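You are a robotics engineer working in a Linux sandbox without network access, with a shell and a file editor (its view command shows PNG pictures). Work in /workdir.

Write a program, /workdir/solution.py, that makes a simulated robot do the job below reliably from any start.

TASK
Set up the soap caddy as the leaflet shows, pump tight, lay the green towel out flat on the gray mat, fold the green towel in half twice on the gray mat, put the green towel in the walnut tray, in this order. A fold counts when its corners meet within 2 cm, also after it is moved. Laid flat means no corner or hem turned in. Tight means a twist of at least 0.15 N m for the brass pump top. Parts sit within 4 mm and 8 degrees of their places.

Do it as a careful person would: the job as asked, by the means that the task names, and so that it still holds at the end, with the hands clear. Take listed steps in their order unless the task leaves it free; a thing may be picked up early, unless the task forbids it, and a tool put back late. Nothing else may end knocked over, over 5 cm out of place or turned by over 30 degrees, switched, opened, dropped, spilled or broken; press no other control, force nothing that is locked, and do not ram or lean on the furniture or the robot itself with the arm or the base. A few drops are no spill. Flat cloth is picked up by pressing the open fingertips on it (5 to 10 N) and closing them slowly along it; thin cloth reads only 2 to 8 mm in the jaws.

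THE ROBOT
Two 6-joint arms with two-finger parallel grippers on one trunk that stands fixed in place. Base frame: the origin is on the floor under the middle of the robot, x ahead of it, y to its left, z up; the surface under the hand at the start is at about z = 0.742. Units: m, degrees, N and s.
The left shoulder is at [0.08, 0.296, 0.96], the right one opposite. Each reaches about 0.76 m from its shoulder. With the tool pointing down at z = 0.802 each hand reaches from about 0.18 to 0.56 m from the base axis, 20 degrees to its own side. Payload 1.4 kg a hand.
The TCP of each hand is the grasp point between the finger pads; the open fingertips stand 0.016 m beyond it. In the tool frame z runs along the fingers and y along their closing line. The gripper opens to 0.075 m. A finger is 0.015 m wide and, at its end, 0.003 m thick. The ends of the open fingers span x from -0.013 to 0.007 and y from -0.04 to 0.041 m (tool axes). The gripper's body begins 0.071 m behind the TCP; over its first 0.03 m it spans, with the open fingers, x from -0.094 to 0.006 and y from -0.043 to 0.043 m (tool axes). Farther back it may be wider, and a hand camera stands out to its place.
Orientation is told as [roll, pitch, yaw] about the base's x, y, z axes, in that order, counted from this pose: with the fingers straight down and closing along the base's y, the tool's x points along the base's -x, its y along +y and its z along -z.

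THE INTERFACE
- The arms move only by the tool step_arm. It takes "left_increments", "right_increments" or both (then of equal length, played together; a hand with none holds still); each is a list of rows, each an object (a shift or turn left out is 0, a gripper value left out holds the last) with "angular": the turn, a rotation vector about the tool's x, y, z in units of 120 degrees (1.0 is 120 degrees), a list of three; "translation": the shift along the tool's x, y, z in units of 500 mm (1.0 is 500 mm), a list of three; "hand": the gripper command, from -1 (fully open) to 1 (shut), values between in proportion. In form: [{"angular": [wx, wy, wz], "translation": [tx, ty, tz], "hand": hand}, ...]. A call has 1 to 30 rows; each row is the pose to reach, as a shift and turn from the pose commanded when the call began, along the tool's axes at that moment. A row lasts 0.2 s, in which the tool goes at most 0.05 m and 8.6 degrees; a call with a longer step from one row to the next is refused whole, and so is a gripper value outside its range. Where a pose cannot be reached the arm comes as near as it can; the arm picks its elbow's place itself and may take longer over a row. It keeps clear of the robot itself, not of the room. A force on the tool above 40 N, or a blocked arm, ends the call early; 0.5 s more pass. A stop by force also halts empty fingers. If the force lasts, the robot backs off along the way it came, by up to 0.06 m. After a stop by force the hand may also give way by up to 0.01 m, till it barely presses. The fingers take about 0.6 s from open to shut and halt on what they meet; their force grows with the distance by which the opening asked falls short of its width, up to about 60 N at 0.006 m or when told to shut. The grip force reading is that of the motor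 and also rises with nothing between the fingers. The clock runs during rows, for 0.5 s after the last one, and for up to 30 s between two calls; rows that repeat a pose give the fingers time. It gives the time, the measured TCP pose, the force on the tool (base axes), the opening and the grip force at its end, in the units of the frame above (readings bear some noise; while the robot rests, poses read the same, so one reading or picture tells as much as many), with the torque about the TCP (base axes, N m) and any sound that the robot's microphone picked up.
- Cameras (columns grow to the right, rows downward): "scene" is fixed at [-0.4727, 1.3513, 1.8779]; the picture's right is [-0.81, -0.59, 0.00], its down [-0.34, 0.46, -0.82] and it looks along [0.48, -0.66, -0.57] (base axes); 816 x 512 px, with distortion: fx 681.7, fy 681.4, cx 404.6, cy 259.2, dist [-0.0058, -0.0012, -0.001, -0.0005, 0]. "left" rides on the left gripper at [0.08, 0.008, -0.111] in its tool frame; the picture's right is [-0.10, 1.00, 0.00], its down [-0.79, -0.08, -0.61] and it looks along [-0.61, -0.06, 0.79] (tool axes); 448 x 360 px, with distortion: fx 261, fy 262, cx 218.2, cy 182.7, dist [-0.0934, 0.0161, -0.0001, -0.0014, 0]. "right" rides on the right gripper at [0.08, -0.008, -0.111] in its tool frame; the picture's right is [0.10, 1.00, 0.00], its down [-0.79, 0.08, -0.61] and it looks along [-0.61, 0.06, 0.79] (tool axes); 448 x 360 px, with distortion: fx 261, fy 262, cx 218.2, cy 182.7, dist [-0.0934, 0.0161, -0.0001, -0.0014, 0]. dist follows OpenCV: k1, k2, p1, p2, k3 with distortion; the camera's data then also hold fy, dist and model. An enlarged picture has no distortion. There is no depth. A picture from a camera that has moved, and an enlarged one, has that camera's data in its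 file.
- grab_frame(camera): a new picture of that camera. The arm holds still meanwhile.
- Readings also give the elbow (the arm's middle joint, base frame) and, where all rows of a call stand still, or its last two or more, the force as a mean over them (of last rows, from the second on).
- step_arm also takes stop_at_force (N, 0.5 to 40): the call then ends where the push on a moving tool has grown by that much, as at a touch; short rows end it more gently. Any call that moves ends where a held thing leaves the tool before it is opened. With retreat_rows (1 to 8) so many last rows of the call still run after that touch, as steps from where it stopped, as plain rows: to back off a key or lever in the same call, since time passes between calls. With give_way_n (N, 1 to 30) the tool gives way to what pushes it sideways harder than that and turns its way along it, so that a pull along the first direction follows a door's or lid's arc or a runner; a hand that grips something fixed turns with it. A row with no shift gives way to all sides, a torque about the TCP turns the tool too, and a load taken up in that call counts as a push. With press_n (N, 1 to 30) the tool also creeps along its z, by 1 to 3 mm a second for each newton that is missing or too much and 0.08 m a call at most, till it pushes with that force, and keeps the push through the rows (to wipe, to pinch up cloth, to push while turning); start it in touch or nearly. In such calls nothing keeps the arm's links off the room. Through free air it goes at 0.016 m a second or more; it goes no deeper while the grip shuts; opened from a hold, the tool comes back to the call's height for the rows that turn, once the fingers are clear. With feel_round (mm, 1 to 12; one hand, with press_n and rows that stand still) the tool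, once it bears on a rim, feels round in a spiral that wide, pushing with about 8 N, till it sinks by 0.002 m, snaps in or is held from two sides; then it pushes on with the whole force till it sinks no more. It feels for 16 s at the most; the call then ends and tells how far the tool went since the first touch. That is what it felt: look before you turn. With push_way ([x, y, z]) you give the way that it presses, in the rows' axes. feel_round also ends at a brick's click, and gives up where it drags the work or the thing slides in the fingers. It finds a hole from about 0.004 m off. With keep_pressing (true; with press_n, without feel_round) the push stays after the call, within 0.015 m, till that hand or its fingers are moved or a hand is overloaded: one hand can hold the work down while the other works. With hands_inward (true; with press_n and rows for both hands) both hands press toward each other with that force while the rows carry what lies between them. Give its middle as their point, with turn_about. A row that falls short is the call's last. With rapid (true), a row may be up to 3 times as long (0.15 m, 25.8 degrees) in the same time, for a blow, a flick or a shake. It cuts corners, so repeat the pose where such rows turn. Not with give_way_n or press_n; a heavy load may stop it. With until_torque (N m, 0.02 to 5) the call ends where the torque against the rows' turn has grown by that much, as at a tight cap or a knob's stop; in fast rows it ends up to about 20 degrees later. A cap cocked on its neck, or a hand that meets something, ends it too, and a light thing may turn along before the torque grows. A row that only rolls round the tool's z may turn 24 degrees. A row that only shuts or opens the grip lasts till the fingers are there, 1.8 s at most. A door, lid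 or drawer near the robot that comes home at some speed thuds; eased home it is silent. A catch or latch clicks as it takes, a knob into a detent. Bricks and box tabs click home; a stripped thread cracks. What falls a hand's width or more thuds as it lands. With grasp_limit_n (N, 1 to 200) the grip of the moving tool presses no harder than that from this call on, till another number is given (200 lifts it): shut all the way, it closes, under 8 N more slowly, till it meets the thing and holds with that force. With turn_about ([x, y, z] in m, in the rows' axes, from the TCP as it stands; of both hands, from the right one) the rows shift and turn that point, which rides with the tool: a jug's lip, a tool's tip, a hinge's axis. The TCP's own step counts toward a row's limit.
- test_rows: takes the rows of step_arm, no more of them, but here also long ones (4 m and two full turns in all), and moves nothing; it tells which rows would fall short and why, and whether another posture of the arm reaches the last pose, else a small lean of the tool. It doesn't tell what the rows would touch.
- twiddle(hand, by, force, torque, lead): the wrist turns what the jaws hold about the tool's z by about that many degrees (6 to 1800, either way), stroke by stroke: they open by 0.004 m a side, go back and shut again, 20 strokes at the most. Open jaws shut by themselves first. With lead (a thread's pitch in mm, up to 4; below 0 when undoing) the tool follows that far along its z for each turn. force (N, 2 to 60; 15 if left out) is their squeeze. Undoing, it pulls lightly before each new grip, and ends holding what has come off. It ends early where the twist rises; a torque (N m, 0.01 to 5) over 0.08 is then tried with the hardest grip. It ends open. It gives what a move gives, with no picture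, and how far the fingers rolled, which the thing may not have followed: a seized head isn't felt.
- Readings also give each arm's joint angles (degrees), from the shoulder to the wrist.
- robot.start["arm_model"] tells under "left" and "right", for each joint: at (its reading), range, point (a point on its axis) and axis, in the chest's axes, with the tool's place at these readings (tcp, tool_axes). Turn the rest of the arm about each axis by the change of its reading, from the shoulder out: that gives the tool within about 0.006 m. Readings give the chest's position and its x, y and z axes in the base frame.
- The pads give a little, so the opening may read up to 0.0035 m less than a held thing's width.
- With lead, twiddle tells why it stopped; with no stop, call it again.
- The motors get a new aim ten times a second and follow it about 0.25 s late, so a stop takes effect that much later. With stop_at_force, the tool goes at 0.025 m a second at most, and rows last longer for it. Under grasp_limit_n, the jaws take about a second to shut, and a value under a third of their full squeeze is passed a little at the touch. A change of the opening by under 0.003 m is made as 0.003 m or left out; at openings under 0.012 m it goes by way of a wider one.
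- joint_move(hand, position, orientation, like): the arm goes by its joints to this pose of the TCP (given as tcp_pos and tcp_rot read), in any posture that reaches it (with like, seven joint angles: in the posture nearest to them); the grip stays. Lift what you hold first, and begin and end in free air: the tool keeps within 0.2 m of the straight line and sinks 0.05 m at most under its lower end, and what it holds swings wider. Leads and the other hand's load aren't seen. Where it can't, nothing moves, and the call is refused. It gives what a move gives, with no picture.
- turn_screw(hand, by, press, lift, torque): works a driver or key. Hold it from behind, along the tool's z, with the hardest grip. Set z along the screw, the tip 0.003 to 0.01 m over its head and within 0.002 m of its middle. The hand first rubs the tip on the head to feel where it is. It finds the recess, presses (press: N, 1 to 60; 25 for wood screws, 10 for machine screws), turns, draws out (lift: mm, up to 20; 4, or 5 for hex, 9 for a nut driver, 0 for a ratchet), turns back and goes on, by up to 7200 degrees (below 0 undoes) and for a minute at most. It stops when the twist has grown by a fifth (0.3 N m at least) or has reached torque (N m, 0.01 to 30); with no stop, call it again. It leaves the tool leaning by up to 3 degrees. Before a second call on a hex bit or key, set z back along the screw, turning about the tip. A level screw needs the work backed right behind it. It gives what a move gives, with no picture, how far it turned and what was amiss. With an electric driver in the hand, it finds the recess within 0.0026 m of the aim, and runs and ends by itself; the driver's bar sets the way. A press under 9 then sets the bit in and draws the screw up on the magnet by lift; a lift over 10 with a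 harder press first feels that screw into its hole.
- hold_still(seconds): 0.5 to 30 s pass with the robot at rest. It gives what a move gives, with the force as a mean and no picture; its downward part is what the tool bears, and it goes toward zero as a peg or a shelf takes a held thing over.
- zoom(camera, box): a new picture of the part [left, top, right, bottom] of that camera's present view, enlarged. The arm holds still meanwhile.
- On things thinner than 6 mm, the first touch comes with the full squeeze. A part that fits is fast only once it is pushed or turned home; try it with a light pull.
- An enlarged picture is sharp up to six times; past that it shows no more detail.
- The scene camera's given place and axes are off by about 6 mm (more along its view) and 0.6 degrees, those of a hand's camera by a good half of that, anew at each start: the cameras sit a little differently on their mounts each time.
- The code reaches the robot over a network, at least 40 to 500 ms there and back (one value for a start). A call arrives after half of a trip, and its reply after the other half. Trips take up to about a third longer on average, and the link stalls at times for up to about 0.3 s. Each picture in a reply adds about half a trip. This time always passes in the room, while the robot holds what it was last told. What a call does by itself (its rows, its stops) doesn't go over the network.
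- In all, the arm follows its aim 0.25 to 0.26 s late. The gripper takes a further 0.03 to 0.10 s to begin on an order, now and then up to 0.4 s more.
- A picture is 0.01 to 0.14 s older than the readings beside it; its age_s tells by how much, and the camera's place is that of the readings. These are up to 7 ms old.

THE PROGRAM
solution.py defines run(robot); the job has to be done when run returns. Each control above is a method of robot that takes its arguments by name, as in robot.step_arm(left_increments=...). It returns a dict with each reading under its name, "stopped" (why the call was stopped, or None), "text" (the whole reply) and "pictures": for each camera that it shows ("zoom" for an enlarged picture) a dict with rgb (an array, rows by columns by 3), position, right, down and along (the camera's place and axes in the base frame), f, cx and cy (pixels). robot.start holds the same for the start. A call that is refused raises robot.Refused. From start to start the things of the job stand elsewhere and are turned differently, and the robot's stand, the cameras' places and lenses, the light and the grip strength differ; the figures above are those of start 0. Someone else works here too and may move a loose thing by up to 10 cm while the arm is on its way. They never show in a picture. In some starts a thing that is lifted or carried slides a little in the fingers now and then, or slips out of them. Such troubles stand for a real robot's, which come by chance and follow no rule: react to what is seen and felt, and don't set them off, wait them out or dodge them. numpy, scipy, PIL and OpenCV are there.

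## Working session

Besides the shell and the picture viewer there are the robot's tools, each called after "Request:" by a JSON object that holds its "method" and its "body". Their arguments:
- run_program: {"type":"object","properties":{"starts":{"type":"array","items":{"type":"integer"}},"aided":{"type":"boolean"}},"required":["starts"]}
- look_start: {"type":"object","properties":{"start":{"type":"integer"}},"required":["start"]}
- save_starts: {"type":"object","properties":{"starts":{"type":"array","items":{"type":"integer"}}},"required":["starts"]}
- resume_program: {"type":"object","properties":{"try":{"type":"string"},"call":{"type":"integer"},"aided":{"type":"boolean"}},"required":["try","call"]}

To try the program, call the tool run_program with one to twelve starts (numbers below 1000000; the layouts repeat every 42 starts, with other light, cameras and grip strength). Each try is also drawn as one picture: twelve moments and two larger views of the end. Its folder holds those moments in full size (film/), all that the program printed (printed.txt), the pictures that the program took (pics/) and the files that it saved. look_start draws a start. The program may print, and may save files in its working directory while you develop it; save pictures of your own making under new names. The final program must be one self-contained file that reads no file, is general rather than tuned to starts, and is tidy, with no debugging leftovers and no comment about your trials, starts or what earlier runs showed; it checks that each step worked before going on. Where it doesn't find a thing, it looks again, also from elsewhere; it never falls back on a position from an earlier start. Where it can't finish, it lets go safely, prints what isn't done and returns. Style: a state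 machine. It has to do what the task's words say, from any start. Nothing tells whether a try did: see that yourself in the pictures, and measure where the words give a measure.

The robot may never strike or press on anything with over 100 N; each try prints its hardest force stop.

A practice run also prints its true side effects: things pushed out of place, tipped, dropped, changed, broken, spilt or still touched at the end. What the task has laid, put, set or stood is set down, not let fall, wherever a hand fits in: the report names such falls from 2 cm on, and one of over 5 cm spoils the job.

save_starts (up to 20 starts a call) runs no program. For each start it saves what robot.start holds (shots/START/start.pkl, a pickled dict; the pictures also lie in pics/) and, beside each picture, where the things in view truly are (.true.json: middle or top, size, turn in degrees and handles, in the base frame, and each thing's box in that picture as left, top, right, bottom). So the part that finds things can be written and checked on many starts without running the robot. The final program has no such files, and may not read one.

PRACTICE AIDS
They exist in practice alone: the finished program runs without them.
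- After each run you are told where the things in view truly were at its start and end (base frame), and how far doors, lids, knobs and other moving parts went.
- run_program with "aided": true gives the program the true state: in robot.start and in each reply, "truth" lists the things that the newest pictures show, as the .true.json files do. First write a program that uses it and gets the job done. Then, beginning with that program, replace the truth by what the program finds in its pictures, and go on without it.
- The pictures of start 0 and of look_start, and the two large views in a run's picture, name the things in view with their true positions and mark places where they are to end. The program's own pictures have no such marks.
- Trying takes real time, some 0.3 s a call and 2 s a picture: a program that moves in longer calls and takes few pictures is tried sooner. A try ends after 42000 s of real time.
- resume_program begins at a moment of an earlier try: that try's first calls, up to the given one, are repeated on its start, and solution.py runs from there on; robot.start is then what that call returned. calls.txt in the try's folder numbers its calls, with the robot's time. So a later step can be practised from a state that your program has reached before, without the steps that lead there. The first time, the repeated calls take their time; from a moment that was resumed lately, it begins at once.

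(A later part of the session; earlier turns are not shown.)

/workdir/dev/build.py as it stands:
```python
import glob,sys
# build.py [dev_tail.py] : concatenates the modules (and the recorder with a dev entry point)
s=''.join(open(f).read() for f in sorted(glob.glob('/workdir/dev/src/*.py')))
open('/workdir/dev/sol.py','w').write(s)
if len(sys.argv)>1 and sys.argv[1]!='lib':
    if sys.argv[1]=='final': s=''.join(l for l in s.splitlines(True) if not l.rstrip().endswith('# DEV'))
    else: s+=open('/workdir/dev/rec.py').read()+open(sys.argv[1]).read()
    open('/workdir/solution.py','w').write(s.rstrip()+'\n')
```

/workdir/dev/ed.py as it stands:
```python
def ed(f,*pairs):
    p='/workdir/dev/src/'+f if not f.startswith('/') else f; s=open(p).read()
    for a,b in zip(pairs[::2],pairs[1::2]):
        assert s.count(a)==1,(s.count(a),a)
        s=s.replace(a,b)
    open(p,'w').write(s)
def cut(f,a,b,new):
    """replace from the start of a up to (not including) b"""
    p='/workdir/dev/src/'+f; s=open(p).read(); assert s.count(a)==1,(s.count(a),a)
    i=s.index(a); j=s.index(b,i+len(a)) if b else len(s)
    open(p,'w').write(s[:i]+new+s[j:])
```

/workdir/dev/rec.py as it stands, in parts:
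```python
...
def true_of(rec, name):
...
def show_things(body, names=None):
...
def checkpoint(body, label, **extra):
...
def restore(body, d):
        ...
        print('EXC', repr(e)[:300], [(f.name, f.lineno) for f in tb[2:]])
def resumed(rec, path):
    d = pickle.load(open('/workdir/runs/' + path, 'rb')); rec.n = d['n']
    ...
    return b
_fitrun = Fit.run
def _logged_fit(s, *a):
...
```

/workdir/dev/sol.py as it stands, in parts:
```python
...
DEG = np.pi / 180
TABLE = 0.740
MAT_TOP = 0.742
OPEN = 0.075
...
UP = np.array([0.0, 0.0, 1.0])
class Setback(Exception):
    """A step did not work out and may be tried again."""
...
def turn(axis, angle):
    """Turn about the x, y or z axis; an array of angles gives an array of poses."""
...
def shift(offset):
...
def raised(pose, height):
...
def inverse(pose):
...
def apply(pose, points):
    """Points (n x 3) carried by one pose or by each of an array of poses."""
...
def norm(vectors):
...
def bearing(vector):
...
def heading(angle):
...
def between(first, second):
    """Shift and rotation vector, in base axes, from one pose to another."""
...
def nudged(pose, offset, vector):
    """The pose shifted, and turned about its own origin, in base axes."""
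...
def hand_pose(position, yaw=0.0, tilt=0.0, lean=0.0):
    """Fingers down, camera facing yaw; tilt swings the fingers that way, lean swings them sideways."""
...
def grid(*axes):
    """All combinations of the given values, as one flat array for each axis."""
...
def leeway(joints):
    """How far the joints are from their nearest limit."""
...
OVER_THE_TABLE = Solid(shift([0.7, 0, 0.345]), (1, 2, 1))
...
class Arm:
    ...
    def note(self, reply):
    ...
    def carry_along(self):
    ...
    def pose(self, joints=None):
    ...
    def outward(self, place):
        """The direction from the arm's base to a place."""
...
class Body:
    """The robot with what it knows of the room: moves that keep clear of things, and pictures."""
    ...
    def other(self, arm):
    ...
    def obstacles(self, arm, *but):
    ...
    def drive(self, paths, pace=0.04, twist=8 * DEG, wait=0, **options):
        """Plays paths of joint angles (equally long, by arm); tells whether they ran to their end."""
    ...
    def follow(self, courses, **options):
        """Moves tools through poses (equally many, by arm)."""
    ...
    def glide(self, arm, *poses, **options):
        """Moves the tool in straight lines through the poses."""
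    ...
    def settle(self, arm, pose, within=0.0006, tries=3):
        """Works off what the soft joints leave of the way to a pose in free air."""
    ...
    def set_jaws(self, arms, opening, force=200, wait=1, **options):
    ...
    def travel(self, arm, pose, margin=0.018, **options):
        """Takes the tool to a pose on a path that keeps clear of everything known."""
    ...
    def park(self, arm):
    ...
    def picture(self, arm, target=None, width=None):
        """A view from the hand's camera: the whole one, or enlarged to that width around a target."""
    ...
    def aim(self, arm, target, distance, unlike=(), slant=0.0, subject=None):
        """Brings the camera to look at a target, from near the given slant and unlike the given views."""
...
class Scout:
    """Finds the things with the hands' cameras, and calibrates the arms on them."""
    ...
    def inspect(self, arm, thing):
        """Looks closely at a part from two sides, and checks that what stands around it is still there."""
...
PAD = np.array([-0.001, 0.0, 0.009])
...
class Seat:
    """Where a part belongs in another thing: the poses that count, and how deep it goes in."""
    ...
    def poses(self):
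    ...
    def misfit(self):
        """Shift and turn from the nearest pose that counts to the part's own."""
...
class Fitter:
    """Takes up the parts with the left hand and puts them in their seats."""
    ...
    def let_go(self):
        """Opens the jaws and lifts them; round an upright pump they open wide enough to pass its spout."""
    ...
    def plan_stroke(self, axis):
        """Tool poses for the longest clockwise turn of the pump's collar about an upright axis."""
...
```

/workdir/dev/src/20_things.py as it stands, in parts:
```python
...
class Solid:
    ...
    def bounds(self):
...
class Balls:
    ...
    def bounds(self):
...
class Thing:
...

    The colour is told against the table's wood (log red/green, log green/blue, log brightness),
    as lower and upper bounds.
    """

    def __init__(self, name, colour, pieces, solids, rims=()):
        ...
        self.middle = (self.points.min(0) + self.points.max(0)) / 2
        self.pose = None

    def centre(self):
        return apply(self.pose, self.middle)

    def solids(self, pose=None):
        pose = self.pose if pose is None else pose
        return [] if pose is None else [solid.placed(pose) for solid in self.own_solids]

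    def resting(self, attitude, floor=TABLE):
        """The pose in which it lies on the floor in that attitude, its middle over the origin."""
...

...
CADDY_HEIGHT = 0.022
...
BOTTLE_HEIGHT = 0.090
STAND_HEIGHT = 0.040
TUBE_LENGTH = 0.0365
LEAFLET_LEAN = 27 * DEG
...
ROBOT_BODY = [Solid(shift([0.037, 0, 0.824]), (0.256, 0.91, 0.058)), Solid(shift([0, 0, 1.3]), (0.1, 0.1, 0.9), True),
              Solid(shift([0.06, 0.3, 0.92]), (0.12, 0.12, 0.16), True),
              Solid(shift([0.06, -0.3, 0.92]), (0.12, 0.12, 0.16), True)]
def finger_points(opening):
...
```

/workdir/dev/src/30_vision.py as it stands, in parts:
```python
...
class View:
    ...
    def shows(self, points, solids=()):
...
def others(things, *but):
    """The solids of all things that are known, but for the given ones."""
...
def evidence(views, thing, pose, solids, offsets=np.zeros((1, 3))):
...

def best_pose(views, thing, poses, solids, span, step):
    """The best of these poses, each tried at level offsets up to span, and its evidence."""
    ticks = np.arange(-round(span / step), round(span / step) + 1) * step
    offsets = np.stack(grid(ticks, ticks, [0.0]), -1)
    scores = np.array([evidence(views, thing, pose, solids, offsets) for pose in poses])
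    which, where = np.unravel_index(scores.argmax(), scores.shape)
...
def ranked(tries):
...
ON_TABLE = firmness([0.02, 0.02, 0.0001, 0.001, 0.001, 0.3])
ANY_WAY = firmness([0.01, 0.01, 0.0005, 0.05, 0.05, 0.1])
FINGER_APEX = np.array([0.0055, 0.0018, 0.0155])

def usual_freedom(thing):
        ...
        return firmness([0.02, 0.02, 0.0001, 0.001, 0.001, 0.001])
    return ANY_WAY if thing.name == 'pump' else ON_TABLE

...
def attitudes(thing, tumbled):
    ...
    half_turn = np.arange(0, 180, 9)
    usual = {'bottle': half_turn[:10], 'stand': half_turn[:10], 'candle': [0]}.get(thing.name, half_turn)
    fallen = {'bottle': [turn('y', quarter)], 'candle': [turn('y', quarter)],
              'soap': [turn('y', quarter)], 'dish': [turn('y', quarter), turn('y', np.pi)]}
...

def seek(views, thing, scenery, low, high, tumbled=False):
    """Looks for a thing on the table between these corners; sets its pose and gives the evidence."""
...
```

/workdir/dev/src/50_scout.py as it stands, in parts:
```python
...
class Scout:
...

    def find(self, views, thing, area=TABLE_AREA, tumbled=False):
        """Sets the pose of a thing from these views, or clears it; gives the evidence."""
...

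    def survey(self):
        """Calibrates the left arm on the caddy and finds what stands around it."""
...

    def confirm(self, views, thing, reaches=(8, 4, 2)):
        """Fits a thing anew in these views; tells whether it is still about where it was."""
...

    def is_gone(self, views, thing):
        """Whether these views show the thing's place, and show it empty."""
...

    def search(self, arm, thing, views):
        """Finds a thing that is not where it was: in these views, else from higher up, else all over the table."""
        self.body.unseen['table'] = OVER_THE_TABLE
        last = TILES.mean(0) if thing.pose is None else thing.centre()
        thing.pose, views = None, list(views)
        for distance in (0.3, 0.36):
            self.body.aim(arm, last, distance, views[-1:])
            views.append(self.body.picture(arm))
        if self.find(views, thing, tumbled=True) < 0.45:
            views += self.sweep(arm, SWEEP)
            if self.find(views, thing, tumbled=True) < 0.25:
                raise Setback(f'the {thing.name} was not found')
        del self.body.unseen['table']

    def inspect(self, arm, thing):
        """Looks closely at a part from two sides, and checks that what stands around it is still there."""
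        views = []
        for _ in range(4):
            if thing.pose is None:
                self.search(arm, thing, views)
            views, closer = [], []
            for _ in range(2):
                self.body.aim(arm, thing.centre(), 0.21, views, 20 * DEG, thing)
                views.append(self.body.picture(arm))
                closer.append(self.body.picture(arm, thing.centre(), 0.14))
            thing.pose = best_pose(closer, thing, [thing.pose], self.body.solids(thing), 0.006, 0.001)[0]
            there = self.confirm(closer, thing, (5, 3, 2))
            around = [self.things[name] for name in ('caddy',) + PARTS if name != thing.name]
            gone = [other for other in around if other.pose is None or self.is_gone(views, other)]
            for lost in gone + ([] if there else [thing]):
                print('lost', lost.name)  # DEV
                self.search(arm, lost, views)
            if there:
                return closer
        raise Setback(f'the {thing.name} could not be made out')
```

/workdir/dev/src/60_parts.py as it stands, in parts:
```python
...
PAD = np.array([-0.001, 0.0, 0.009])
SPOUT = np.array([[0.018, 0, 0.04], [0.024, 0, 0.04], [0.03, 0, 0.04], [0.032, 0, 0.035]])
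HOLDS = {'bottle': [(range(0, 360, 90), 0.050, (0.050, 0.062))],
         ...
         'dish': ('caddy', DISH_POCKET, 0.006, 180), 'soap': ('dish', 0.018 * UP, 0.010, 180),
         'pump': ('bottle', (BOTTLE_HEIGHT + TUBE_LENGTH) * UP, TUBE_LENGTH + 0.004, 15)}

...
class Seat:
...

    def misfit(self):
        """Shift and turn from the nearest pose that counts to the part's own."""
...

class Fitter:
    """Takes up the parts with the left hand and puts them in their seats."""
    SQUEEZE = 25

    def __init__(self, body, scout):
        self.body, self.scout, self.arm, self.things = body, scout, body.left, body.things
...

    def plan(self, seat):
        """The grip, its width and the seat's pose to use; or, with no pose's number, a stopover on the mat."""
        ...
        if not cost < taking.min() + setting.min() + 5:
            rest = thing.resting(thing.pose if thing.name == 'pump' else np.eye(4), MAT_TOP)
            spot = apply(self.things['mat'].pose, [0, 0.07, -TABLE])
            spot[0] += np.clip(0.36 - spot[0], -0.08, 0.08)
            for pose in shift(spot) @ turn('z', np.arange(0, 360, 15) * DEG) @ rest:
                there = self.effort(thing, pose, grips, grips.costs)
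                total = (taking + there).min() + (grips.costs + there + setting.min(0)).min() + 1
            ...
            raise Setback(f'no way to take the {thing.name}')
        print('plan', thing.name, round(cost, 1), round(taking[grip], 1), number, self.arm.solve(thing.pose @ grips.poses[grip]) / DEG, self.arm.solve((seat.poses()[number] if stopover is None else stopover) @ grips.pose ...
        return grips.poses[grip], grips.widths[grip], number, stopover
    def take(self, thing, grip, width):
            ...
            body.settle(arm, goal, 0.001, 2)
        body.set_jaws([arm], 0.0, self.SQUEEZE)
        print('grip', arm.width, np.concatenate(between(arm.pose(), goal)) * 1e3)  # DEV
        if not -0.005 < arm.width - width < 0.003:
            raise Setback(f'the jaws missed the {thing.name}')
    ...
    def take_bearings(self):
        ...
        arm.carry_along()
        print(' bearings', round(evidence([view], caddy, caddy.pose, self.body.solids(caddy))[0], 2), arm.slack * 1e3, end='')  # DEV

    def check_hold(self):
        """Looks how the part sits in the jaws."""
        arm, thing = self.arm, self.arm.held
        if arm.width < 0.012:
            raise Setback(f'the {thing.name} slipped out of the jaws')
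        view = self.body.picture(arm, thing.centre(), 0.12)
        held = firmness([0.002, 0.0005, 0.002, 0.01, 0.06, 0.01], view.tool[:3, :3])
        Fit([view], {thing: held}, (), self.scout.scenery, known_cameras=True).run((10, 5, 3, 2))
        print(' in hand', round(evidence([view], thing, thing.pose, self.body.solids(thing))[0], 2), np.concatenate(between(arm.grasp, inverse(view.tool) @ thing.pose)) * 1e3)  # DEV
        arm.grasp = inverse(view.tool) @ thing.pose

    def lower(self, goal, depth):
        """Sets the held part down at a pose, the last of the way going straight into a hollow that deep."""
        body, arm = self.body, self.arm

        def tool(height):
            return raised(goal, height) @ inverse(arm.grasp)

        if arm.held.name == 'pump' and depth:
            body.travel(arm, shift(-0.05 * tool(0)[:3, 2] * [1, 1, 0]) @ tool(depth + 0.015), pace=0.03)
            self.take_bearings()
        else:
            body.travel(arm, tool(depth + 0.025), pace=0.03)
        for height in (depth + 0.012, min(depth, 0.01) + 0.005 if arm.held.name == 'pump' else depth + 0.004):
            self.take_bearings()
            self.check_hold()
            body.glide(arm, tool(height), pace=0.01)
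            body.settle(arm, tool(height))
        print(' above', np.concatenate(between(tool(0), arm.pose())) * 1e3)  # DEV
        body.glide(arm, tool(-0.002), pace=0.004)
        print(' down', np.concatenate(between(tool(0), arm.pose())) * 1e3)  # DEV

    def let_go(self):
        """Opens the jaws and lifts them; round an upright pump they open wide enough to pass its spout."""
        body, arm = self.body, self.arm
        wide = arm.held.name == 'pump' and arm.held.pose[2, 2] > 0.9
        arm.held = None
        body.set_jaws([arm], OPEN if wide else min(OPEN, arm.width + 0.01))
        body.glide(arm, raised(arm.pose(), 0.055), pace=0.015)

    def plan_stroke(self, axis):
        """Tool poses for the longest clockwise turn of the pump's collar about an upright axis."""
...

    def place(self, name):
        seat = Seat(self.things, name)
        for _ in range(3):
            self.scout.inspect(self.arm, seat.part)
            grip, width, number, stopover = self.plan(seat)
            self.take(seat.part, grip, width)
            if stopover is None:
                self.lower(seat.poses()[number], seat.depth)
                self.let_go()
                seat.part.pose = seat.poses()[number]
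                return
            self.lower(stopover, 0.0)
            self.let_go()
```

View /workdir/dev/a.png

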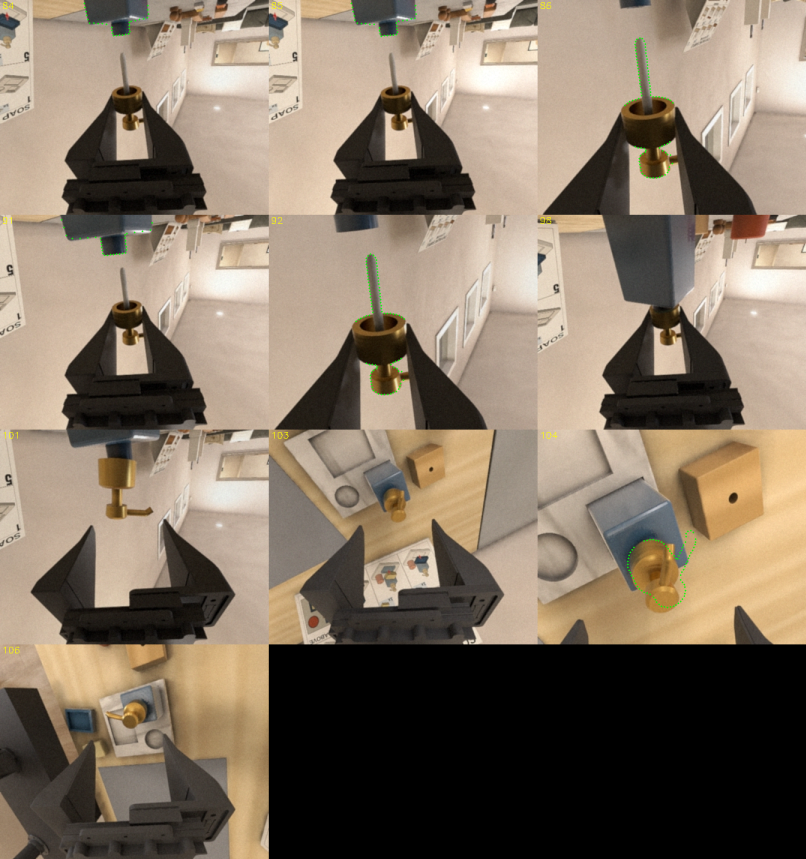

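```bash
cd /workdir/dev && python - <<'E'
from ed import *
cut('../rec.py',"def resumed(rec, path):","_fitrun =",'''def resumed(rec, path, n=None):
    d = pickle.load(open('/workdir/runs/' + path, 'rb')); rec.n = n or d['n']
    now = rec.start
    rec.start = pickle.load(open('/workdir/shots/0/start.pkl', 'rb'))
    b = Body(rec); b.extra = restore(b, d)
    if n:
        for a in (b.left, b.right): a.note(now)
    return b
''')
E
cat > t_a.py <<'E'
def pt(rec,b,tag):
    b.picture(b.left); g=true_of(rec,'pump'); c=true_of(rec,'caddy') or {'yaw':0}; r=b.reply
    print(tag,rec.n,(np.array(g['centre'])-.009*heading(g['yaw']*DEG))*1e3,g['yaw'],g['tilt'],'cad',c['yaw'],'tcp',b.left.pose()[:3,3]*1e3,round(bearing(-b.left.pose()[:3,0])/DEG),'F',r['left_contact_force'],'M',r['left_wrist_torque'][2])
    return g
def main(rec):
    b=resumed(rec,'015_start0/cp_68.pkl',97); s=Scout(b); f=Fitter(b,s); arm=b.left; f.SQUEEZE=45
    b.things['bottle'].pose=Seat(b.things,'bottle').poses()[0]
    seat=Seat(b.things,'pump'); p=seat.part; arm.opening=0
    b.drive({arm:[arm.joints]},wait=3,press_n=5,feel_round=4,push_way=(-arm.pose()[2,:3]).tolist()); g=pt(rec,b,'felt')
    p.pose=shift(seat.poses()[0][:3,3])@turn('z',g['yaw']*DEG); arm.held=p
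    f.let_go(); pt(rec,b,'free')
    s.inspect(arm,p); print('seen',np.concatenate(seat.misfit())*1e3); checkpoint(b,'on')
    for k in range(2):
        P=f.plan_stroke(p.pose[:3,3]); arm.opening=.046
        b.travel(arm,raised(P[0],.06)); b.glide(arm,P[0],pace=.012); b.settle(arm,P[0],.001)
        b.set_jaws([arm],0,15); pt(rec,b,'grip %d'%len(P))
        for part in np.array_split(P,2):
            b.follow({arm:part},twist=5*DEG,until_torque=.2); pt(rec,b,'turn')
        p.pose=p.pose@turn('z',bearing(arm.pose()[:3,0])-bearing(P[0][:3,0])); arm.held=p; f.let_go()
    checkpoint(b,'two')
E
python build.py t_a.py
```

```text
(no output)
```

Request:
{"method": "resume_program", "body": {"try": "019_start0", "call": 97, "aided": true}}

```text
start 0: the program ran to its end; ended at 197 s after 35 calls; force stops 0; side effects: none; picture: runs/020_start0/film.png
truly, at the start (base frame, m): square soap bottle middle [0.246, 0.501, 0.785], turned -20.0 degrees; votive candle middle [0.324, 0.486, 0.765], turned -176.0 degrees; soap dish middle [0.208, 0.345, 0.749], turned -14.0 degrees; guest soap middle [0.222, 0.265, 0.751], turned 6.0 degrees; brass pump top middle [0.443, 0.532, 0.755], turned -149.0 degrees; green towel middle [0.533, -0.331, 0.759], its own corners [[0.515, -0.233, 0.743], [0.481, -0.344, 0.743], [0.479, -0.415, 0.763], [0.588, -0.232, 0.743]], 34% lying open; gray mat top [0.355, 0.005, 0.742], turned -90.0 degrees; walnut tray top [0.293, -0.38, 0.746], turned -101.0 degrees; marble soap caddy middle [0.35, 0.31, 0.751], turned -90.0 degrees; pump stand middle [0.399, 0.433, 0.76], turned -90.0 degrees; soap caddy leaflet middle [0.685, 0.189, 0.873], turned -96.0 degrees; walnut tray middle [0.293, -0.38, 0.751], turned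 -101.0 degrees
truly, at the end (base frame, m): square soap bottle middle [0.383, 0.344, 0.793], turned -91.0 degrees; votive candle middle [0.324, 0.486, 0.765], turned -176.0 degrees; soap dish middle [0.208, 0.345, 0.749], turned -14.0 degrees; guest soap middle [0.222, 0.265, 0.751], turned 6.0 degrees; brass pump top middle [0.379, 0.336, 0.836], turned -119.0 degrees; green towel middle [0.533, -0.331, 0.759], its own corners [[0.515, -0.233, 0.743], [0.481, -0.344, 0.743], [0.479, -0.415, 0.763], [0.588, -0.232, 0.743]], 34% lying open; gray mat top [0.355, 0.005, 0.742], turned -90.0 degrees; walnut tray top [0.293, -0.38, 0.746], turned -101.0 degrees; marble soap caddy middle [0.35, 0.31, 0.751], turned -90.0 degrees; pump stand middle [0.399, 0.433, 0.76], turned -90.0 degrees; walnut tray middle [0.293, -0.38, 0.751], turned -101.0 degrees; soap caddy leaflet middle [0.685, 0.189, 0.873], turned -96.0 degrees
   [98] the left tool went since the first touch: [-0.0005, -0.0029, -0.0048] | stopped in row 4 (left hand): it sank and bears again, or is held from two sides; the commanded pose is now the measured one
felt 99 [383.1 343.5 838. ] 142.0 0 cad -90.0 tcp [379.8 331.5 845.2] 65 F [0.3, 0.4, 0.3] M 0.02
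free 102 [383.1 343.5 838. ] 142.0 0 cad -90.0 tcp [378.3 333.1 895.6] 24 F [1.9, -0.7, -4.1] M 0.0
confirm pump 0.66 [ -0.6   1.    0.1  20.8   5.6 -18.2]
seen [ -0.6  -0.    0.1  21.    2.7 101.1]
== on call 108 t=153 cpu=1
grip 32 113 [383.1 343.5 838. ] 142.0 0 cad -90.0 tcp [380.  345.6 853.3] -16 F [1.6, 0.7, 0.7] M 0.02
turn 115 [383.1 344.1 838. ] 97.0 0 cad -90.0 tcp [381.8 346.9 853.4] -61 F [5.6, 1.0, -1.8] M 0.12
turn 117 [382.1 342.2 839. ] 49.0 2 cad -90.0 tcp [384.1 344.6 853.7] -110 F [8.1, 0.7, -3.0] M 0.12
grip 57 126 [382.1 344.2 838. ] 49.0 1 cad -90.0 tcp [379.9 339.6 853.2] 59 F [0.5, 0.8, 0.2] M 0.0
turn 128 [382.5 344.  837. ] -34.0 0 cad -90.0 tcp [379.1 345.9 852.8] -25 F [5.4, 0.7, -1.0] M 0.13
turn 130 [382.4 343.9 838. ] -119.0 0 cad -90.0 tcp [385.4 348.3 853.7] -110 F [3.2, -1.0, -1.3] M 0.1
== two call 132 t=197 cpu=1
```

```bash
cd /workdir/dev && cat > t_a.py <<'E'
def pt(rec,b,tag):
    b.picture(b.left); g=true_of(rec,'pump'); c=true_of(rec,'caddy') or {'yaw':0}; r=b.reply
    print(tag,rec.n,(np.array(g['centre'])-.009*heading(g['yaw']*DEG))*1e3,g['yaw'],g['tilt'],'cad',c['yaw'],'tcp',apply(b.left.pose(),PAD)*1e3,round(bearing(-b.left.pose()[:3,0])/DEG),'F',r['left_contact_force'],'M',r['left_wrist_torque'][2])
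    return g
def main(rec):
    b=resumed(rec,'020_start0/cp_132.pkl'); s=Scout(b); f=Fitter(b,s); arm=b.left
    seat=Seat(b.things,'pump'); p=seat.part
    for k in range(4):
        P=f.plan_stroke(p.pose[:3,3]); arm.opening=.046
        b.travel(arm,raised(P[0],.06)); b.glide(arm,P[0],pace=.012); b.settle(arm,P[0],.001)
        b.set_jaws([arm],0,15); g=pt(rec,b,'grip %d'%len(P))
        P=raised(P,-np.linspace(.001,.003,len(P)))
        ok=b.follow({arm:P},twist=5*DEG,until_torque=.2); g=pt(rec,b,'turn')
        p.pose=shift(p.pose[:3,3]-.001*UP)@turn('z',g['yaw']*DEG); arm.held=p; f.let_go()
    print(g)
    checkpoint(b,'two')
E
python build.py t_a.py
```

```text
(no output)
```

Request:
{"method": "resume_program", "body": {"try": "020_start0", "call": 132, "aided": true}}

```text
start 0: the program ran to its end; ended at 293 s after 44 calls; force stops 0; side effects: none; picture: runs/021_start0/film.png
truly, at the start (base frame, m): square soap bottle middle [0.246, 0.501, 0.785], turned -20.0 degrees; votive candle middle [0.324, 0.486, 0.765], turned -176.0 degrees; soap dish middle [0.208, 0.345, 0.749], turned -14.0 degrees; guest soap middle [0.222, 0.265, 0.751], turned 6.0 degrees; brass pump top middle [0.443, 0.532, 0.755], turned -149.0 degrees; green towel middle [0.533, -0.331, 0.759], its own corners [[0.515, -0.233, 0.743], [0.481, -0.344, 0.743], [0.479, -0.415, 0.763], [0.588, -0.232, 0.743]], 34% lying open; gray mat top [0.355, 0.005, 0.742], turned -90.0 degrees; walnut tray top [0.293, -0.38, 0.746], turned -101.0 degrees; marble soap caddy middle [0.35, 0.31, 0.751], turned -90.0 degrees; pump stand middle [0.399, 0.433, 0.76], turned -90.0 degrees; soap caddy leaflet middle [0.685, 0.189, 0.873], turned -96.0 degrees; walnut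 tray middle [0.293, -0.38, 0.751], turned -101.0 degrees
truly, at the end (base frame, m): square soap bottle middle [0.383, 0.344, 0.793], turned -91.0 degrees; votive candle middle [0.324, 0.486, 0.765], turned -176.0 degrees; soap dish middle [0.208, 0.345, 0.749], turned -14.0 degrees; guest soap middle [0.222, 0.265, 0.751], turned 6.0 degrees; brass pump top middle [0.391, 0.34, 0.831], turned -29.0 degrees; green towel middle [0.533, -0.331, 0.759], its own corners [[0.515, -0.233, 0.743], [0.481, -0.344, 0.743], [0.479, -0.415, 0.763], [0.588, -0.232, 0.743]], 34% lying open; gray mat top [0.355, 0.005, 0.742], turned -90.0 degrees; walnut tray top [0.293, -0.38, 0.746], turned -101.0 degrees; marble soap caddy middle [0.35, 0.31, 0.751], turned -90.0 degrees; pump stand middle [0.399, 0.433, 0.76], turned -90.0 degrees; walnut tray middle [0.293, -0.38, 0.751], turned -101.0 degrees; soap caddy leaflet middle [0.685, 0.189, 0.873], turned -96.0 degrees
grip 65 139 [382.4 343.9 836. ] -119.0 0 cad -90.0 tcp [383.7 343.8 846. ] 83 F [0.9, 0.0, 0.0] M 0.0
turn 142 [382.2 344.1 835. ] 50.0 0 cad -90.0 tcp [383.7 344.6 844.4] -109 F [3.8, -0.3, 1.2] M 0.09
grip 58 151 [382.2 344.1 835. ] 50.0 1 cad -90.0 tcp [383.2 344.2 843. ] 62 F [3.4, 0.7, -0.9] M -0.03
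turn 154 [382.5 343.8 833. ] -120.0 0 cad -90.0 tcp [383.4 343.8 841.4] -109 F [4.0, -0.7, -0.4] M 0.08
grip 65 161 [382.5 343.8 833. ] -120.0 0 cad -90.0 tcp [383.9 344.3 843.3] 83 F [-1.7, -0.1, -0.7] M -0.01
turn 164 [382.  344.3 832. ] 48.0 0 cad -90.0 tcp [383.  343.3 842. ] -109 F [-0.5, -1.5, 0.2] M 0.09
grip 57 172 [382.  344.3 832. ] 48.0 1 cad -90.0 tcp [383.1 343.4 842.3] 59 F [3.8, 1.3, -0.5] M 0.0
   [173] stopped in row 17 (left hand): the torque grew by the amount asked; the commanded pose is now the measured one
turn 174 [383.1 344.4 831. ] -29.0 0 cad -90.0 tcp [384.1 344.3 841.2] -19 F [0.5, 0.4, 0.2] M -0.02
{'name': 'brass pump top', 'centre': [0.391, 0.34, 0.831], 'size': [0.048, 0.03, 0.081], 'yaw': -29.0, 'tilt': 0, 'foot_top_z': [0.79, 0.872]}
== two call 176 t=293 cpu=1
```

```bash
cd /workdir/dev
cat > t_a.py <<'E'
def pt(rec,b,tag):
    b.picture(b.left); g=true_of(rec,'pump'); c=true_of(rec,'caddy') or {'yaw':0}; r=b.reply
    print(tag,rec.n,(np.array(g['centre'])-.009*heading(g['yaw']*DEG))*1e3,g['yaw'],g['tilt'],'cad',c['yaw'],'bot',true_of(rec,'bottle')['yaw'],round(bearing(-b.left.pose()[:3,0])/DEG),'M',r['left_wrist_torque'][2])
    return g
def main(rec):
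    b=resumed(rec,'021_start0/cp_176.pkl'); s=Scout(b); f=Fitter(b,s); arm=b.left
    seat=Seat(b.things,'pump'); p=seat.part
    P=f.plan_stroke(p.pose[:3,3]); arm.opening=.046
    b.travel(arm,raised(P[0],.06)); b.glide(arm,P[0],pace=.012); b.settle(arm,P[0],.001)
    for force,tq in ((15,.2),(15,.3),(15,.5),(30,.3),(30,.45),(60,.6),(60,.9)):
        b.set_jaws([arm],0,force)
        Q=[shift(p.pose[:3,3])@turn('z',-a*DEG)@shift(-p.pose[:3,3])@arm.pose() for a in range(2,21,2)]
        ok=b.follow({arm:Q},twist=2*DEG,until_torque=tq); g=pt(rec,b,'turn %s %s'%(force,tq))
E
python build.py t_a.py
```

```text
(no output)
```

Request:
{"method": "resume_program", "body": {"try": "021_start0", "call": 176, "aided": true}}

```text
start 0: the program ran to its end; ended at 325 s after 26 calls; force stops 0; side effects: soap pump is still touched; picture: runs/022_start0/film.png
truly, at the start (base frame, m): square soap bottle middle [0.246, 0.501, 0.785], turned -20.0 degrees; votive candle middle [0.324, 0.486, 0.765], turned -176.0 degrees; soap dish middle [0.208, 0.345, 0.749], turned -14.0 degrees; guest soap middle [0.222, 0.265, 0.751], turned 6.0 degrees; brass pump top middle [0.443, 0.532, 0.755], turned -149.0 degrees; green towel middle [0.533, -0.331, 0.759], its own corners [[0.515, -0.233, 0.743], [0.481, -0.344, 0.743], [0.479, -0.415, 0.763], [0.588, -0.232, 0.743]], 34% lying open; gray mat top [0.355, 0.005, 0.742], turned -90.0 degrees; walnut tray top [0.293, -0.38, 0.746], turned -101.0 degrees; marble soap caddy middle [0.35, 0.31, 0.751], turned -90.0 degrees; pump stand middle [0.399, 0.433, 0.76], turned -90.0 degrees; soap caddy leaflet middle [0.685, 0.189, 0.873], turned -96.0 degrees; walnut tray middle [0.293, -0.38, 0.751],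 turned -101.0 degrees
truly, at the end (base frame, m): square soap bottle middle [0.381, 0.335, 0.794], turned -127.0 degrees; votive candle middle [0.324, 0.486, 0.765], turned -176.0 degrees; soap dish middle [0.208, 0.345, 0.749], turned -14.0 degrees; guest soap middle [0.22, 0.265, 0.751], turned 9.0 degrees; brass pump top middle [0.383, 0.328, 0.832], turned -75.0 degrees; green towel middle [0.533, -0.331, 0.759], its own corners [[0.515, -0.233, 0.743], [0.481, -0.344, 0.743], [0.479, -0.415, 0.763], [0.588, -0.232, 0.743]], 34% lying open; gray mat top [0.355, 0.005, 0.742], turned -90.0 degrees; walnut tray top [0.293, -0.38, 0.746], turned -101.0 degrees; marble soap caddy middle [0.335, 0.326, 0.751], turned -126.0 degrees; pump stand middle [0.399, 0.433, 0.76], turned -90.0 degrees; walnut tray middle [0.293, -0.38, 0.751], turned -101.0 degrees; soap caddy leaflet middle [0.685, 0.189, 0.873], turned -96.0 degrees
   [183] stopped in row 3 (left hand): the torque grew by the amount asked; the commanded pose is now the measured one
turn 15 0.2 184 [383.3 344.6 831. ] -31.0 1 cad -90.0 bot -91.0 -21 M 0.0
turn 15 0.3 187 [382.9 344.5 831. ] -38.0 0 cad -90.0 bot -91.0 -39 M 0.2
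turn 15 0.5 190 [382.9 344.5 831. ] -38.0 0 cad -90.0 bot -91.0 -59 M 0.27
   [192] stopped in row 6 (left hand): the torque grew by the amount asked; the commanded pose is now the measured one
turn 30 0.3 193 [383.  343.7 831. ] -39.0 0 cad -90.0 bot -91.0 -66 M 0.03
   [195] stopped in row 3 (left hand): the torque grew by the amount asked; the commanded pose is now the measured one
turn 30 0.45 196 [382.1 343.8 831. ] -40.0 0 cad -90.0 bot -92.0 -66 M 0.04
turn 60 0.6 199 [383.  339.5 832. ] -56.0 1 cad -106.0 bot -108.0 -83 M 0.67
turn 60 0.9 202 [380.7 336.7 832. ] -75.0 2 cad -126.0 bot -127.0 -102 M 0.65
```

```bash
cd /workdir/dev
python - <<'E'
from ed import *
ed('20_things.py','''        self.pose = None

    def centre(self):
        return apply(self.pose, self.middle)
''','''        self.pose = None
        self.base, self.pose_on_base = None, None

    def centre(self):
        return apply(self.pose, self.middle)

    def foot(self):
        return apply(self.pose, self.points)[:, 2].min()
''',
'''    as lower and upper bounds.
''','''    as lower and upper bounds. A part that is seated has a base, with which it moves.
''')
ed('30_vision.py','''def best_pose(views, thing, poses, solids, span, step):
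    """The best of these poses, each tried at level offsets up to span, and its evidence."""
    ticks = np.arange(-round(span / step), round(span / step) + 1) * step
    offsets = np.stack(grid(ticks, ticks, [0.0]), -1)
''','''def best_pose(views, thing, poses, solids, span, step, plane=np.eye(3)[:2]):
    """The best of these poses, each tried at offsets up to span in a plane, and its evidence."""
    ticks = np.arange(-round(span / step), round(span / step) + 1) * step
    offsets = np.stack(grid(ticks, ticks), -1) @ plane
''',
'''ANY_WAY = firmness([0.01, 0.01, 0.0005, 0.05, 0.05, 0.1])
''','''ROLLING = firmness([0.01, 0.01, 0.0005, 0.05, 0.05, 0.1])
ANY_WAY = firmness([0.01, 0.01, 0.01, 0.2, 0.2, 0.1])
''',
"    return ANY_WAY if thing.name == 'pump' else ON_TABLE","    return ROLLING if thing.name == 'pump' else ON_TABLE",
'''    usual = {'bottle': half_turn[:10], 'stand': half_turn[:10], 'candle': [0]}.get(thing.name, half_turn)
''','''    usual = {'bottle': half_turn[:10], 'stand': half_turn[:10], 'candle': [0],
             'caddy': np.arange(0, 360, 6)}.get(thing.name, half_turn)
''')
cut('30_vision.py','def seek(views',None,'''def seek(views, thing, scenery, area, floor=TABLE, tumbled=False):
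    """Looks for a thing that rests on a floor between two corners; gives its pose and the evidence."""
    solids = others(scenery, thing)
    size = np.ptp(thing.points, axis=0)
    heights = {'pump': [0.015], 'bottle': [0.07] + [0.04] * tumbled}.get(thing.name, [0.9 * size[2]])
    width = 0.03 if thing.name == 'pump' else size[:2].mean()
    spots = [spot for height in heights
             for spot in Chart(*area, floor + height, 0.004).patches(views, thing.colour, width, 3, solids)]
    best, model = (None, 0.0), copy.copy(thing)
    for spot in spots:
        near = sorted((v for v in views if v.shows(spot[None], solids)[0]), key=lambda v: norm(v.eye - spot) / v.focal)
        for attitude, yaws in attitudes(thing, tumbled) if near else ():
            rest = thing.resting(attitude, floor)
            if thing.name == 'pump':
                rest = shift(-apply(rest, UP * 0.015) * [1, 1, 0]) @ rest
            poses = shift(spot * [1, 1, 0]) @ turn('z', np.array(yaws) * DEG) @ rest
            model.pose, score = best_pose(near[:4], thing, poses, solids, max(0.015, width / 6), 0.003)
            if score > max(0.15, 0.7 * best[1]):
                fit = Fit(near, {model: ON_TABLE}, (), [t for t in scenery if t is not thing], known_cameras=True)
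                fit.run((8, 4, 2) if width > 0.1 else (4, 2))
                best = ranked([best, (model.pose, evidence(near, thing, model.pose, solids)[0])])[0]
        if best[1] > 0.6:
            break
    return best


''')
cut('50_scout.py','    def find(self','    def survey','''    def find(self, views, thing, tumbled=False):
        """Sets the pose of a thing from these views, or clears it; gives the evidence."""
        solids = self.body.solids(thing) + ROBOT_BODY
        stand, caddy, bottle = (self.things[name] for name in ('stand', 'caddy', 'bottle'))
        if np.ptp(thing.points) > 0.15:
            tries = [scan(views, thing, TILES, np.arange(-28, 29, 7) * DEG, solids)]
        else:
            tries = [seek(views, thing, self.scenery, TABLE_AREA, TABLE, tumbled)]
        if tumbled and thing.name in PARTS and caddy.pose is not None:
            area = caddy.pose[:2, 3] + [[-0.09], [0.09]]
            tries.append(seek(views, thing, self.scenery, area, TABLE + CADDY_HEIGHT, tumbled))
        for holder, height in ((stand, STAND_HEIGHT), (bottle, THREAD_START)) if thing.name == 'pump' else ():
            if holder.pose is not None:
                poses = raised(holder.pose, height) @ turn('z', np.arange(0, 360, 10) * DEG)
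                tries.append(best_pose(views, thing, poses, solids, 0.03, 0.003))
        pose, score = ranked(tries)[0]
        thing.pose = pose if score > 0.15 else None
        return score

''')
cut('50_scout.py','    def confirm(self','    def is_gone','''    def refit(self, views, thing, pose, freedom, reaches):
        """Fits a thing in these views, starting from a pose; gives its new pose and the evidence."""
        before, thing.pose = thing.pose, pose
        caddy = self.things['caddy']
        anchors = [caddy] if thing.base else []
        Fit(views, {thing: freedom}, anchors, self.scenery, known_cameras=len(views) == 1).run(reaches)
        if thing.name == 'pump':
            self.find_spout(views)
        pose, thing.pose = thing.pose, before
        return pose, evidence(views, thing, pose, self.body.solids(thing))[0]

    def confirm(self, views, thing):
        """Fits a thing anew, from two views on also tipped; tells whether it is still about where it was."""
        solids = self.body.solids(thing)
        shifted = best_pose(views, thing, [thing.pose], solids, 0.006, 0.001)[0]
        pose, score = self.refit(views, thing, shifted, usual_freedom(thing), (6, 3, 2))
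        print('confirm', thing.name, round(score, 2), end=' ')  # DEV
        if len(views) > 1:
            tips = [0 * UP, *heading(np.arange(8) * np.pi / 4) * 11 * DEG, *heading(np.arange(12) * np.pi / 6) * 22 * DEG]
            poses = [nudged(thing.pose, rise * UP, tip) for tip in tips for rise in (0, 0.005, 0.01)]
            start = pose if score > 0.6 else best_pose(views, thing, poses, solids, 0.012, 0.002)[0]
            tipped, better = self.refit(views, thing, start, ANY_WAY, (10, 6, 3, 2))
            print(round(better, 2), np.concatenate(between(pose, tipped))[2:5] * 1e3, end=' ')  # DEV
            if better > score + 0.05:
                pose, score = tipped, better
        print(np.concatenate(between(thing.pose, pose))[[0, 1, 2, 5]] * 1e3)  # DEV
        if score >= 0.3:
            thing.pose = pose
        return score >= 0.3

''')
cut('50_scout.py','    def search(self',None,'''    def search(self, arm, thing, views):
        """Finds a thing that is not where it was: in these views, else from higher up, else all over the table."""
        self.body.unseen['table'] = OVER_THE_TABLE
        last = TILES.mean(0) if thing.pose is None else thing.centre()
        thing.pose, views = None, list(views)
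        self.follow_bases()
        for distance in (0.3, 0.36):
            self.body.aim(arm, last, distance, views[-1:])
            views.append(self.body.picture(arm))
        if self.find(views, thing, tumbled=True) < 0.4:
            views += self.sweep(arm, SWEEP)
            if self.find(views, thing, tumbled=True) < 0.2:
                raise Setback(f'the {thing.name} was not found')
        self.follow_bases()
        del self.body.unseen['table']

    def follow_bases(self):
        for thing in self.scenery:
            if thing.base:
                thing.pose = None if thing.base.pose is None else thing.base.pose @ thing.pose_on_base

    def inspect(self, arm, thing):
        """Looks closely at a part from two sides, and checks that what stands around it is still there."""
        views = []
        for _ in range(4):
            if thing.pose is None:
                self.search(arm, thing, views)
            views, closer = [], []
            for _ in range(2):
                self.body.aim(arm, thing.centre(), 0.21, views, 20 * DEG, thing)
                views.append(self.body.picture(arm))
                closer.append(self.body.picture(arm, thing.centre(), 0.14))
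            around = [self.things[name] for name in ('caddy',) + PARTS if name != thing.name]
            gone = [other for other in around if not other.base and (other.pose is None or self.is_gone(views, other))]
            for lost in gone:
                print('lost', lost.name)  # DEV
                self.search(arm, lost, views)
            if self.confirm(closer, thing):
                return
            print('lost', thing.name)  # DEV
            thing.base = None
            self.search(arm, thing, views)
        raise Setback(f'the {thing.name} could not be made out')


''')
ed('20_things.py',"STAND_HEIGHT = 0.040\n","THREAD_START = 0.086\nTHREAD_END = 0.079\nTHREAD_PITCH = 0.003\nSTAND_HEIGHT = 0.040\n")
ed('60_parts.py',"TUBE_LENGTH + 0.004, 15)}","BOTTLE_HEIGHT + TUBE_LENGTH - THREAD_START, 15)}")
cut('60_parts.py','    def misfit(self','class Fitter','''    def assume_filled(self, number):
        self.part.base, self.part.pose_on_base = self.base, self.own_poses[number]
        self.part.pose = self.poses()[number]

    def is_filled(self):
        """Whether the part, as last seen, sits in its seat. If so it goes with its base from now on."""
        part = self.part
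        offset, vector = min((between(pose, part.pose) for pose in self.poses()), key=lambda both: norm(both[1]))
        if part.name == 'pump':
            offset[2] -= np.clip(offset[2], THREAD_END - THREAD_START, 0)
        if part.name in ('pump', 'candle'):
            vector[2] = 0
        filled = norm(offset) < 0.003 and norm(vector) < 4 * DEG
        if part.base: print(' filled', filled, offset * 1e3, vector / DEG)  # DEV
        part.base, part.pose_on_base = self.base if filled else None, inverse(self.base.pose) @ part.pose
        return filled


''')
ed('60_parts.py','''    SQUEEZE = 25

''','''
''','''            spot = apply(self.things['mat'].pose, [0, 0.07, -TABLE])
            spot[0] += np.clip(0.36 - spot[0], -0.08, 0.08)
            for pose in shift(spot) @ turn('z', np.arange(0, 360, 15) * DEG) @ rest:
''','''            for pose in self.stopovers(thing):
''','''            rest = thing.resting(thing.pose if thing.name == 'pump' else np.eye(4), MAT_TOP)
''','',
'''    def plan(self, seat):''','''    def stopovers(self, thing):
        """Poses on the mat in which a part can be put down, to be taken up with another grip."""
        rest = thing.resting(np.eye(4), MAT_TOP)
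        if thing.name == 'pump':
            rest = thing.resting(max((a for a, _ in attitudes(thing, True)), key=lambda a: a[2] @ thing.pose[2]), MAT_TOP)
        spot = apply(self.things['mat'].pose, [0, 0.07, -TABLE])
        spot[0] += np.clip(0.36 - spot[0], -0.08, 0.08)
        return shift(spot) @ turn('z', np.arange(0, 360, 15) * DEG) @ rest

    def plan(self, seat):''',
"body.set_jaws([arm], 0.0, self.SQUEEZE)","body.set_jaws([arm], 0.0, 45 if thing.name == 'pump' else 25)",
"        print('grip', arm.width, np.concatenate(between(arm.pose(), goal)) * 1e3)  # DEV\n","        print(' grip', arm.width, end='')  # DEV\n",
"        print(' bearings', round(evidence([view], caddy, caddy.pose, self.body.solids(caddy))[0], 2), arm.slack * 1e3, end='')  # DEV\n","        print(' B', round(evidence([view], caddy, caddy.pose, self.body.solids(caddy))[0], 2), round(norm(arm.slack) * 1e3), end='')  # DEV\n",
", number, self.arm.solve(thing.pose @ grips.poses[grip]) / DEG, self.arm.solve((seat.poses()[number] if stopover is None else stopover) @ grips.poses[grip]) / DEG)  # DEV",", number)  # DEV")
cut('60_parts.py','    def check_hold(self','    def let_go','''    def check_hold(self):
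        """Looks how the part sits in the jaws, in which it may have slid."""
        arm, thing = self.arm, self.arm.held
        if arm.width < 0.012:
            raise Setback(f'the {thing.name} slipped out of the jaws')
        view, solids = self.body.picture(arm, thing.centre(), 0.13), self.body.solids(thing)
        held = firmness([0.003, 0.0005, 0.003, 0.01, 0.06, 0.01], view.tool[:3, :3])
        pose, score = self.scout.refit([view], thing, thing.pose, held, (10, 5, 3, 2))
        if score < 0.55:
            poses = view.tool @ shift(PAD) @ turn('y', np.arange(-40, 41, 4) * DEG) @ shift(-PAD) @ arm.grasp
            slid = best_pose([view], thing, poses, solids, 0.021, 0.0015, view.tool[:3, (0, 2)].T)[0]
            slid, better = self.scout.refit([view], thing, slid, held, (6, 3, 2))
            if better > score + 0.1:
                print(' SLID', round(score, 2), end='')  # DEV
                pose, score = slid, better
        print(' H', round(score, 2), np.concatenate(between(arm.grasp, inverse(view.tool) @ pose))[[0, 2, 4]] * 1e3, end='')  # DEV
        arm.grasp = inverse(view.tool) @ pose
        arm.carry_along()

    def lower(self, goal, depth=0.0):
        """Sets the held part down at a pose, the last of the way going straight into a hollow that deep."""
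        body, arm = self.body, self.arm

        def tool(height):
            return raised(goal, height) @ inverse(arm.grasp)

        def descend(height):
            if not body.glide(arm, tool(height), pace=0.01):
                raise Setback(f'the {arm.held.name} did not get down')
            body.settle(arm, tool(height))

        body.travel(arm, tool(depth + 0.02), pace=0.03)
        for height in (depth + 0.01, 0.015 if depth > 0.02 else depth + 0.004):
            self.take_bearings()
            self.check_hold()
            descend(height)
        if depth > 0.02:
            descend(0.007)
        body.glide(arm, tool(-0.002), pace=0.004)
        print(' down', np.concatenate(between(tool(0), arm.pose()))[:3] * 1e3)  # DEV
        if depth and arm.held.pose[2, 3] > goal[2, 3] + 0.0018:
            body.drive({arm: [arm.joints]}, wait=3, press_n=5, feel_round=4, push_way=(-arm.pose()[2, :3]).tolist())
            print(' felt', np.concatenate(between(tool(0), arm.pose()))[:3] * 1e3)  # DEV

''')
cut('60_parts.py','    def plan_stroke',None,'''    def place(self, name):
        """Puts a part in its seat, by way of a stopover if need be, until it is seen to sit there."""
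        seat = Seat(self.things, name)
        for _ in range(5):
            self.scout.inspect(self.arm, seat.part)
            if seat.is_filled():
                return
            grip, width, number, stopover = self.plan(seat)
            self.take(seat.part, grip, width)
            if stopover is None:
                self.lower(seat.poses()[number], seat.depth)
                self.let_go()
                seat.assume_filled(number)
            else:
                self.lower(stopover)
                self.let_go()
                seat.part.pose = stopover
        raise Setback(f'the {name} does not sit in its place')

    def plan_stroke(self):
        """Tool poses for the longest clockwise turn of the pump's collar, following the thread down."""
        arm, pump = self.arm, self.things['pump']
        axis = pump.pose[:3, 3]
        yaws, best = arm.outward(axis) + np.arange(126, -127, -3) * DEG, []
        for tilt in np.array([8, 16, 24]) * DEG:
            poses = hand_pose(axis + 0.012 * UP, yaws, tilt) @ shift(-PAD)
            joints = np.array([arm.solve(poses), arm.solve(raised(poses, 0.06))])
            room = arm.room(joints, self.body.obstacles(arm, pump, pump.base), finger_points(0.05))
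            free = np.append(((leeway(joints) > 4 * DEG) & (room > 0.008)).all(0), False)
            for first in np.nonzero(spout_room(inverse(pump.pose) @ poses, 0.03) > 0.006)[0]:
                length = min(free[first:].argmin(), 66)
                if length > len(best) + 2:
                    best = poses[first:first + length]
        if len(best) < 10:
            raise Setback('no way to turn the pump')
        return raised(best, -np.arange(len(best)) * THREAD_PITCH * 3 / 360)

    def twist(self, stroke, **options):
        """Turns the gripped pump along a stroke, bearing on it lightly; tells whether the torque stopped it."""
        arm, pump = self.arm, self.things['pump']
        before = bearing(arm.pose()[:3, 1])
        self.body.follow({arm: raised(stroke, -0.0015)}, until_torque=TIGHT, **options)
        angle = (before - bearing(arm.pose()[:3, 1]) + 0.5) % (2 * np.pi) - 0.5
        pump.pose = nudged(pump.pose, -angle / (2 * np.pi) * THREAD_PITCH * UP, -angle * UP)
        pump.pose_on_base = inverse(pump.base.pose) @ pump.pose
        print(' twist', round(angle / DEG), end=' ')  # DEV
        return 'torque' in (self.body.reply['stopped'] or '')

    def stroke(self, squeeze):
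        """Grips the pump from above and turns it; tells whether it stood fast, also on a second slow try."""
        body, arm, pump = self.body, self.arm, self.things['pump']
        arm.opening = 0.046
        body.travel(arm, raised(self.plan_stroke()[0], 0.055))
        if not self.scout.confirm([body.picture(arm, pump.centre(), 0.14)], pump):
            raise Setback('the pump is not on the bottle')
        stroke = self.plan_stroke()
        body.travel(arm, raised(stroke[0], 0.05), margin=0.005)
        body.glide(arm, stroke[0], pace=0.012)
        body.settle(arm, stroke[0], 0.001)
        body.set_jaws([arm], 0.0, squeeze)
        fast = self.twist(stroke, twist=6 * DEG)
        if fast:
            axis = pump.pose[:3, 3]
            further = shift(axis) @ turn('z', -np.arange(2, 21, 2) * DEG) @ shift(-axis) @ arm.pose()
            fast = leeway(arm.solve(further)).min() > 0 and self.twist(further, twist=2 * DEG)
        body.set_jaws([arm], OPEN)
        body.glide(arm, raised(arm.pose(), 0.055), pace=0.02)
        return fast

    def tighten(self):
        """Screws the pump down until it resists with the tight torque and is seen to sit low and straight."""
        pump = self.things['pump']
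        for count in range(14):
            if self.stroke(30 if count < 9 else 42):
                self.scout.inspect(self.arm, pump)
                print('height', pump.pose_on_base[2, 3])  # DEV
                if Seat(self.things, 'pump').is_filled() and pump.pose_on_base[2, 3] < THREAD_END + 0.003:
                    return
        raise Setback('the pump is not tight')


''')
ed('60_parts.py',"SPOUT = np","TIGHT = 0.28\nSPOUT = np")
E
cat > t_parts.py <<'E'
def main(rec):
    b=Body(rec); s=Scout(b); f=Fitter(b,s)
    s.survey(); show_things(b,['caddy']); checkpoint(b,'survey')
    for n in ('bottle','pump','tighten','candle','dish','soap'):
        f.tighten() if n=='tighten' else f.place(n)
        checkpoint(b,n)
    b.park(b.left); checkpoint(b,'parked')
E
python build.py t_parts.py; python - <<'E'
import pickle
f=open('/workdir/runs/022_start0/log.pkl','rb')
try:
    while 1:
        n,name,kw,q=pickle.load(f)
        if q.get('stopped'): print(n,q['stopped'])
except EOFError: pass
E
```

```text
183 stopped in row 3 (left hand): the torque grew by the amount asked; the commanded pose is now the measured one
192 stopped in row 6 (left hand): the torque grew by the amount asked; the commanded pose is now the measured one
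195 stopped in row 3 (left hand): the torque grew by the amount asked; the commanded pose is now the measured one
```

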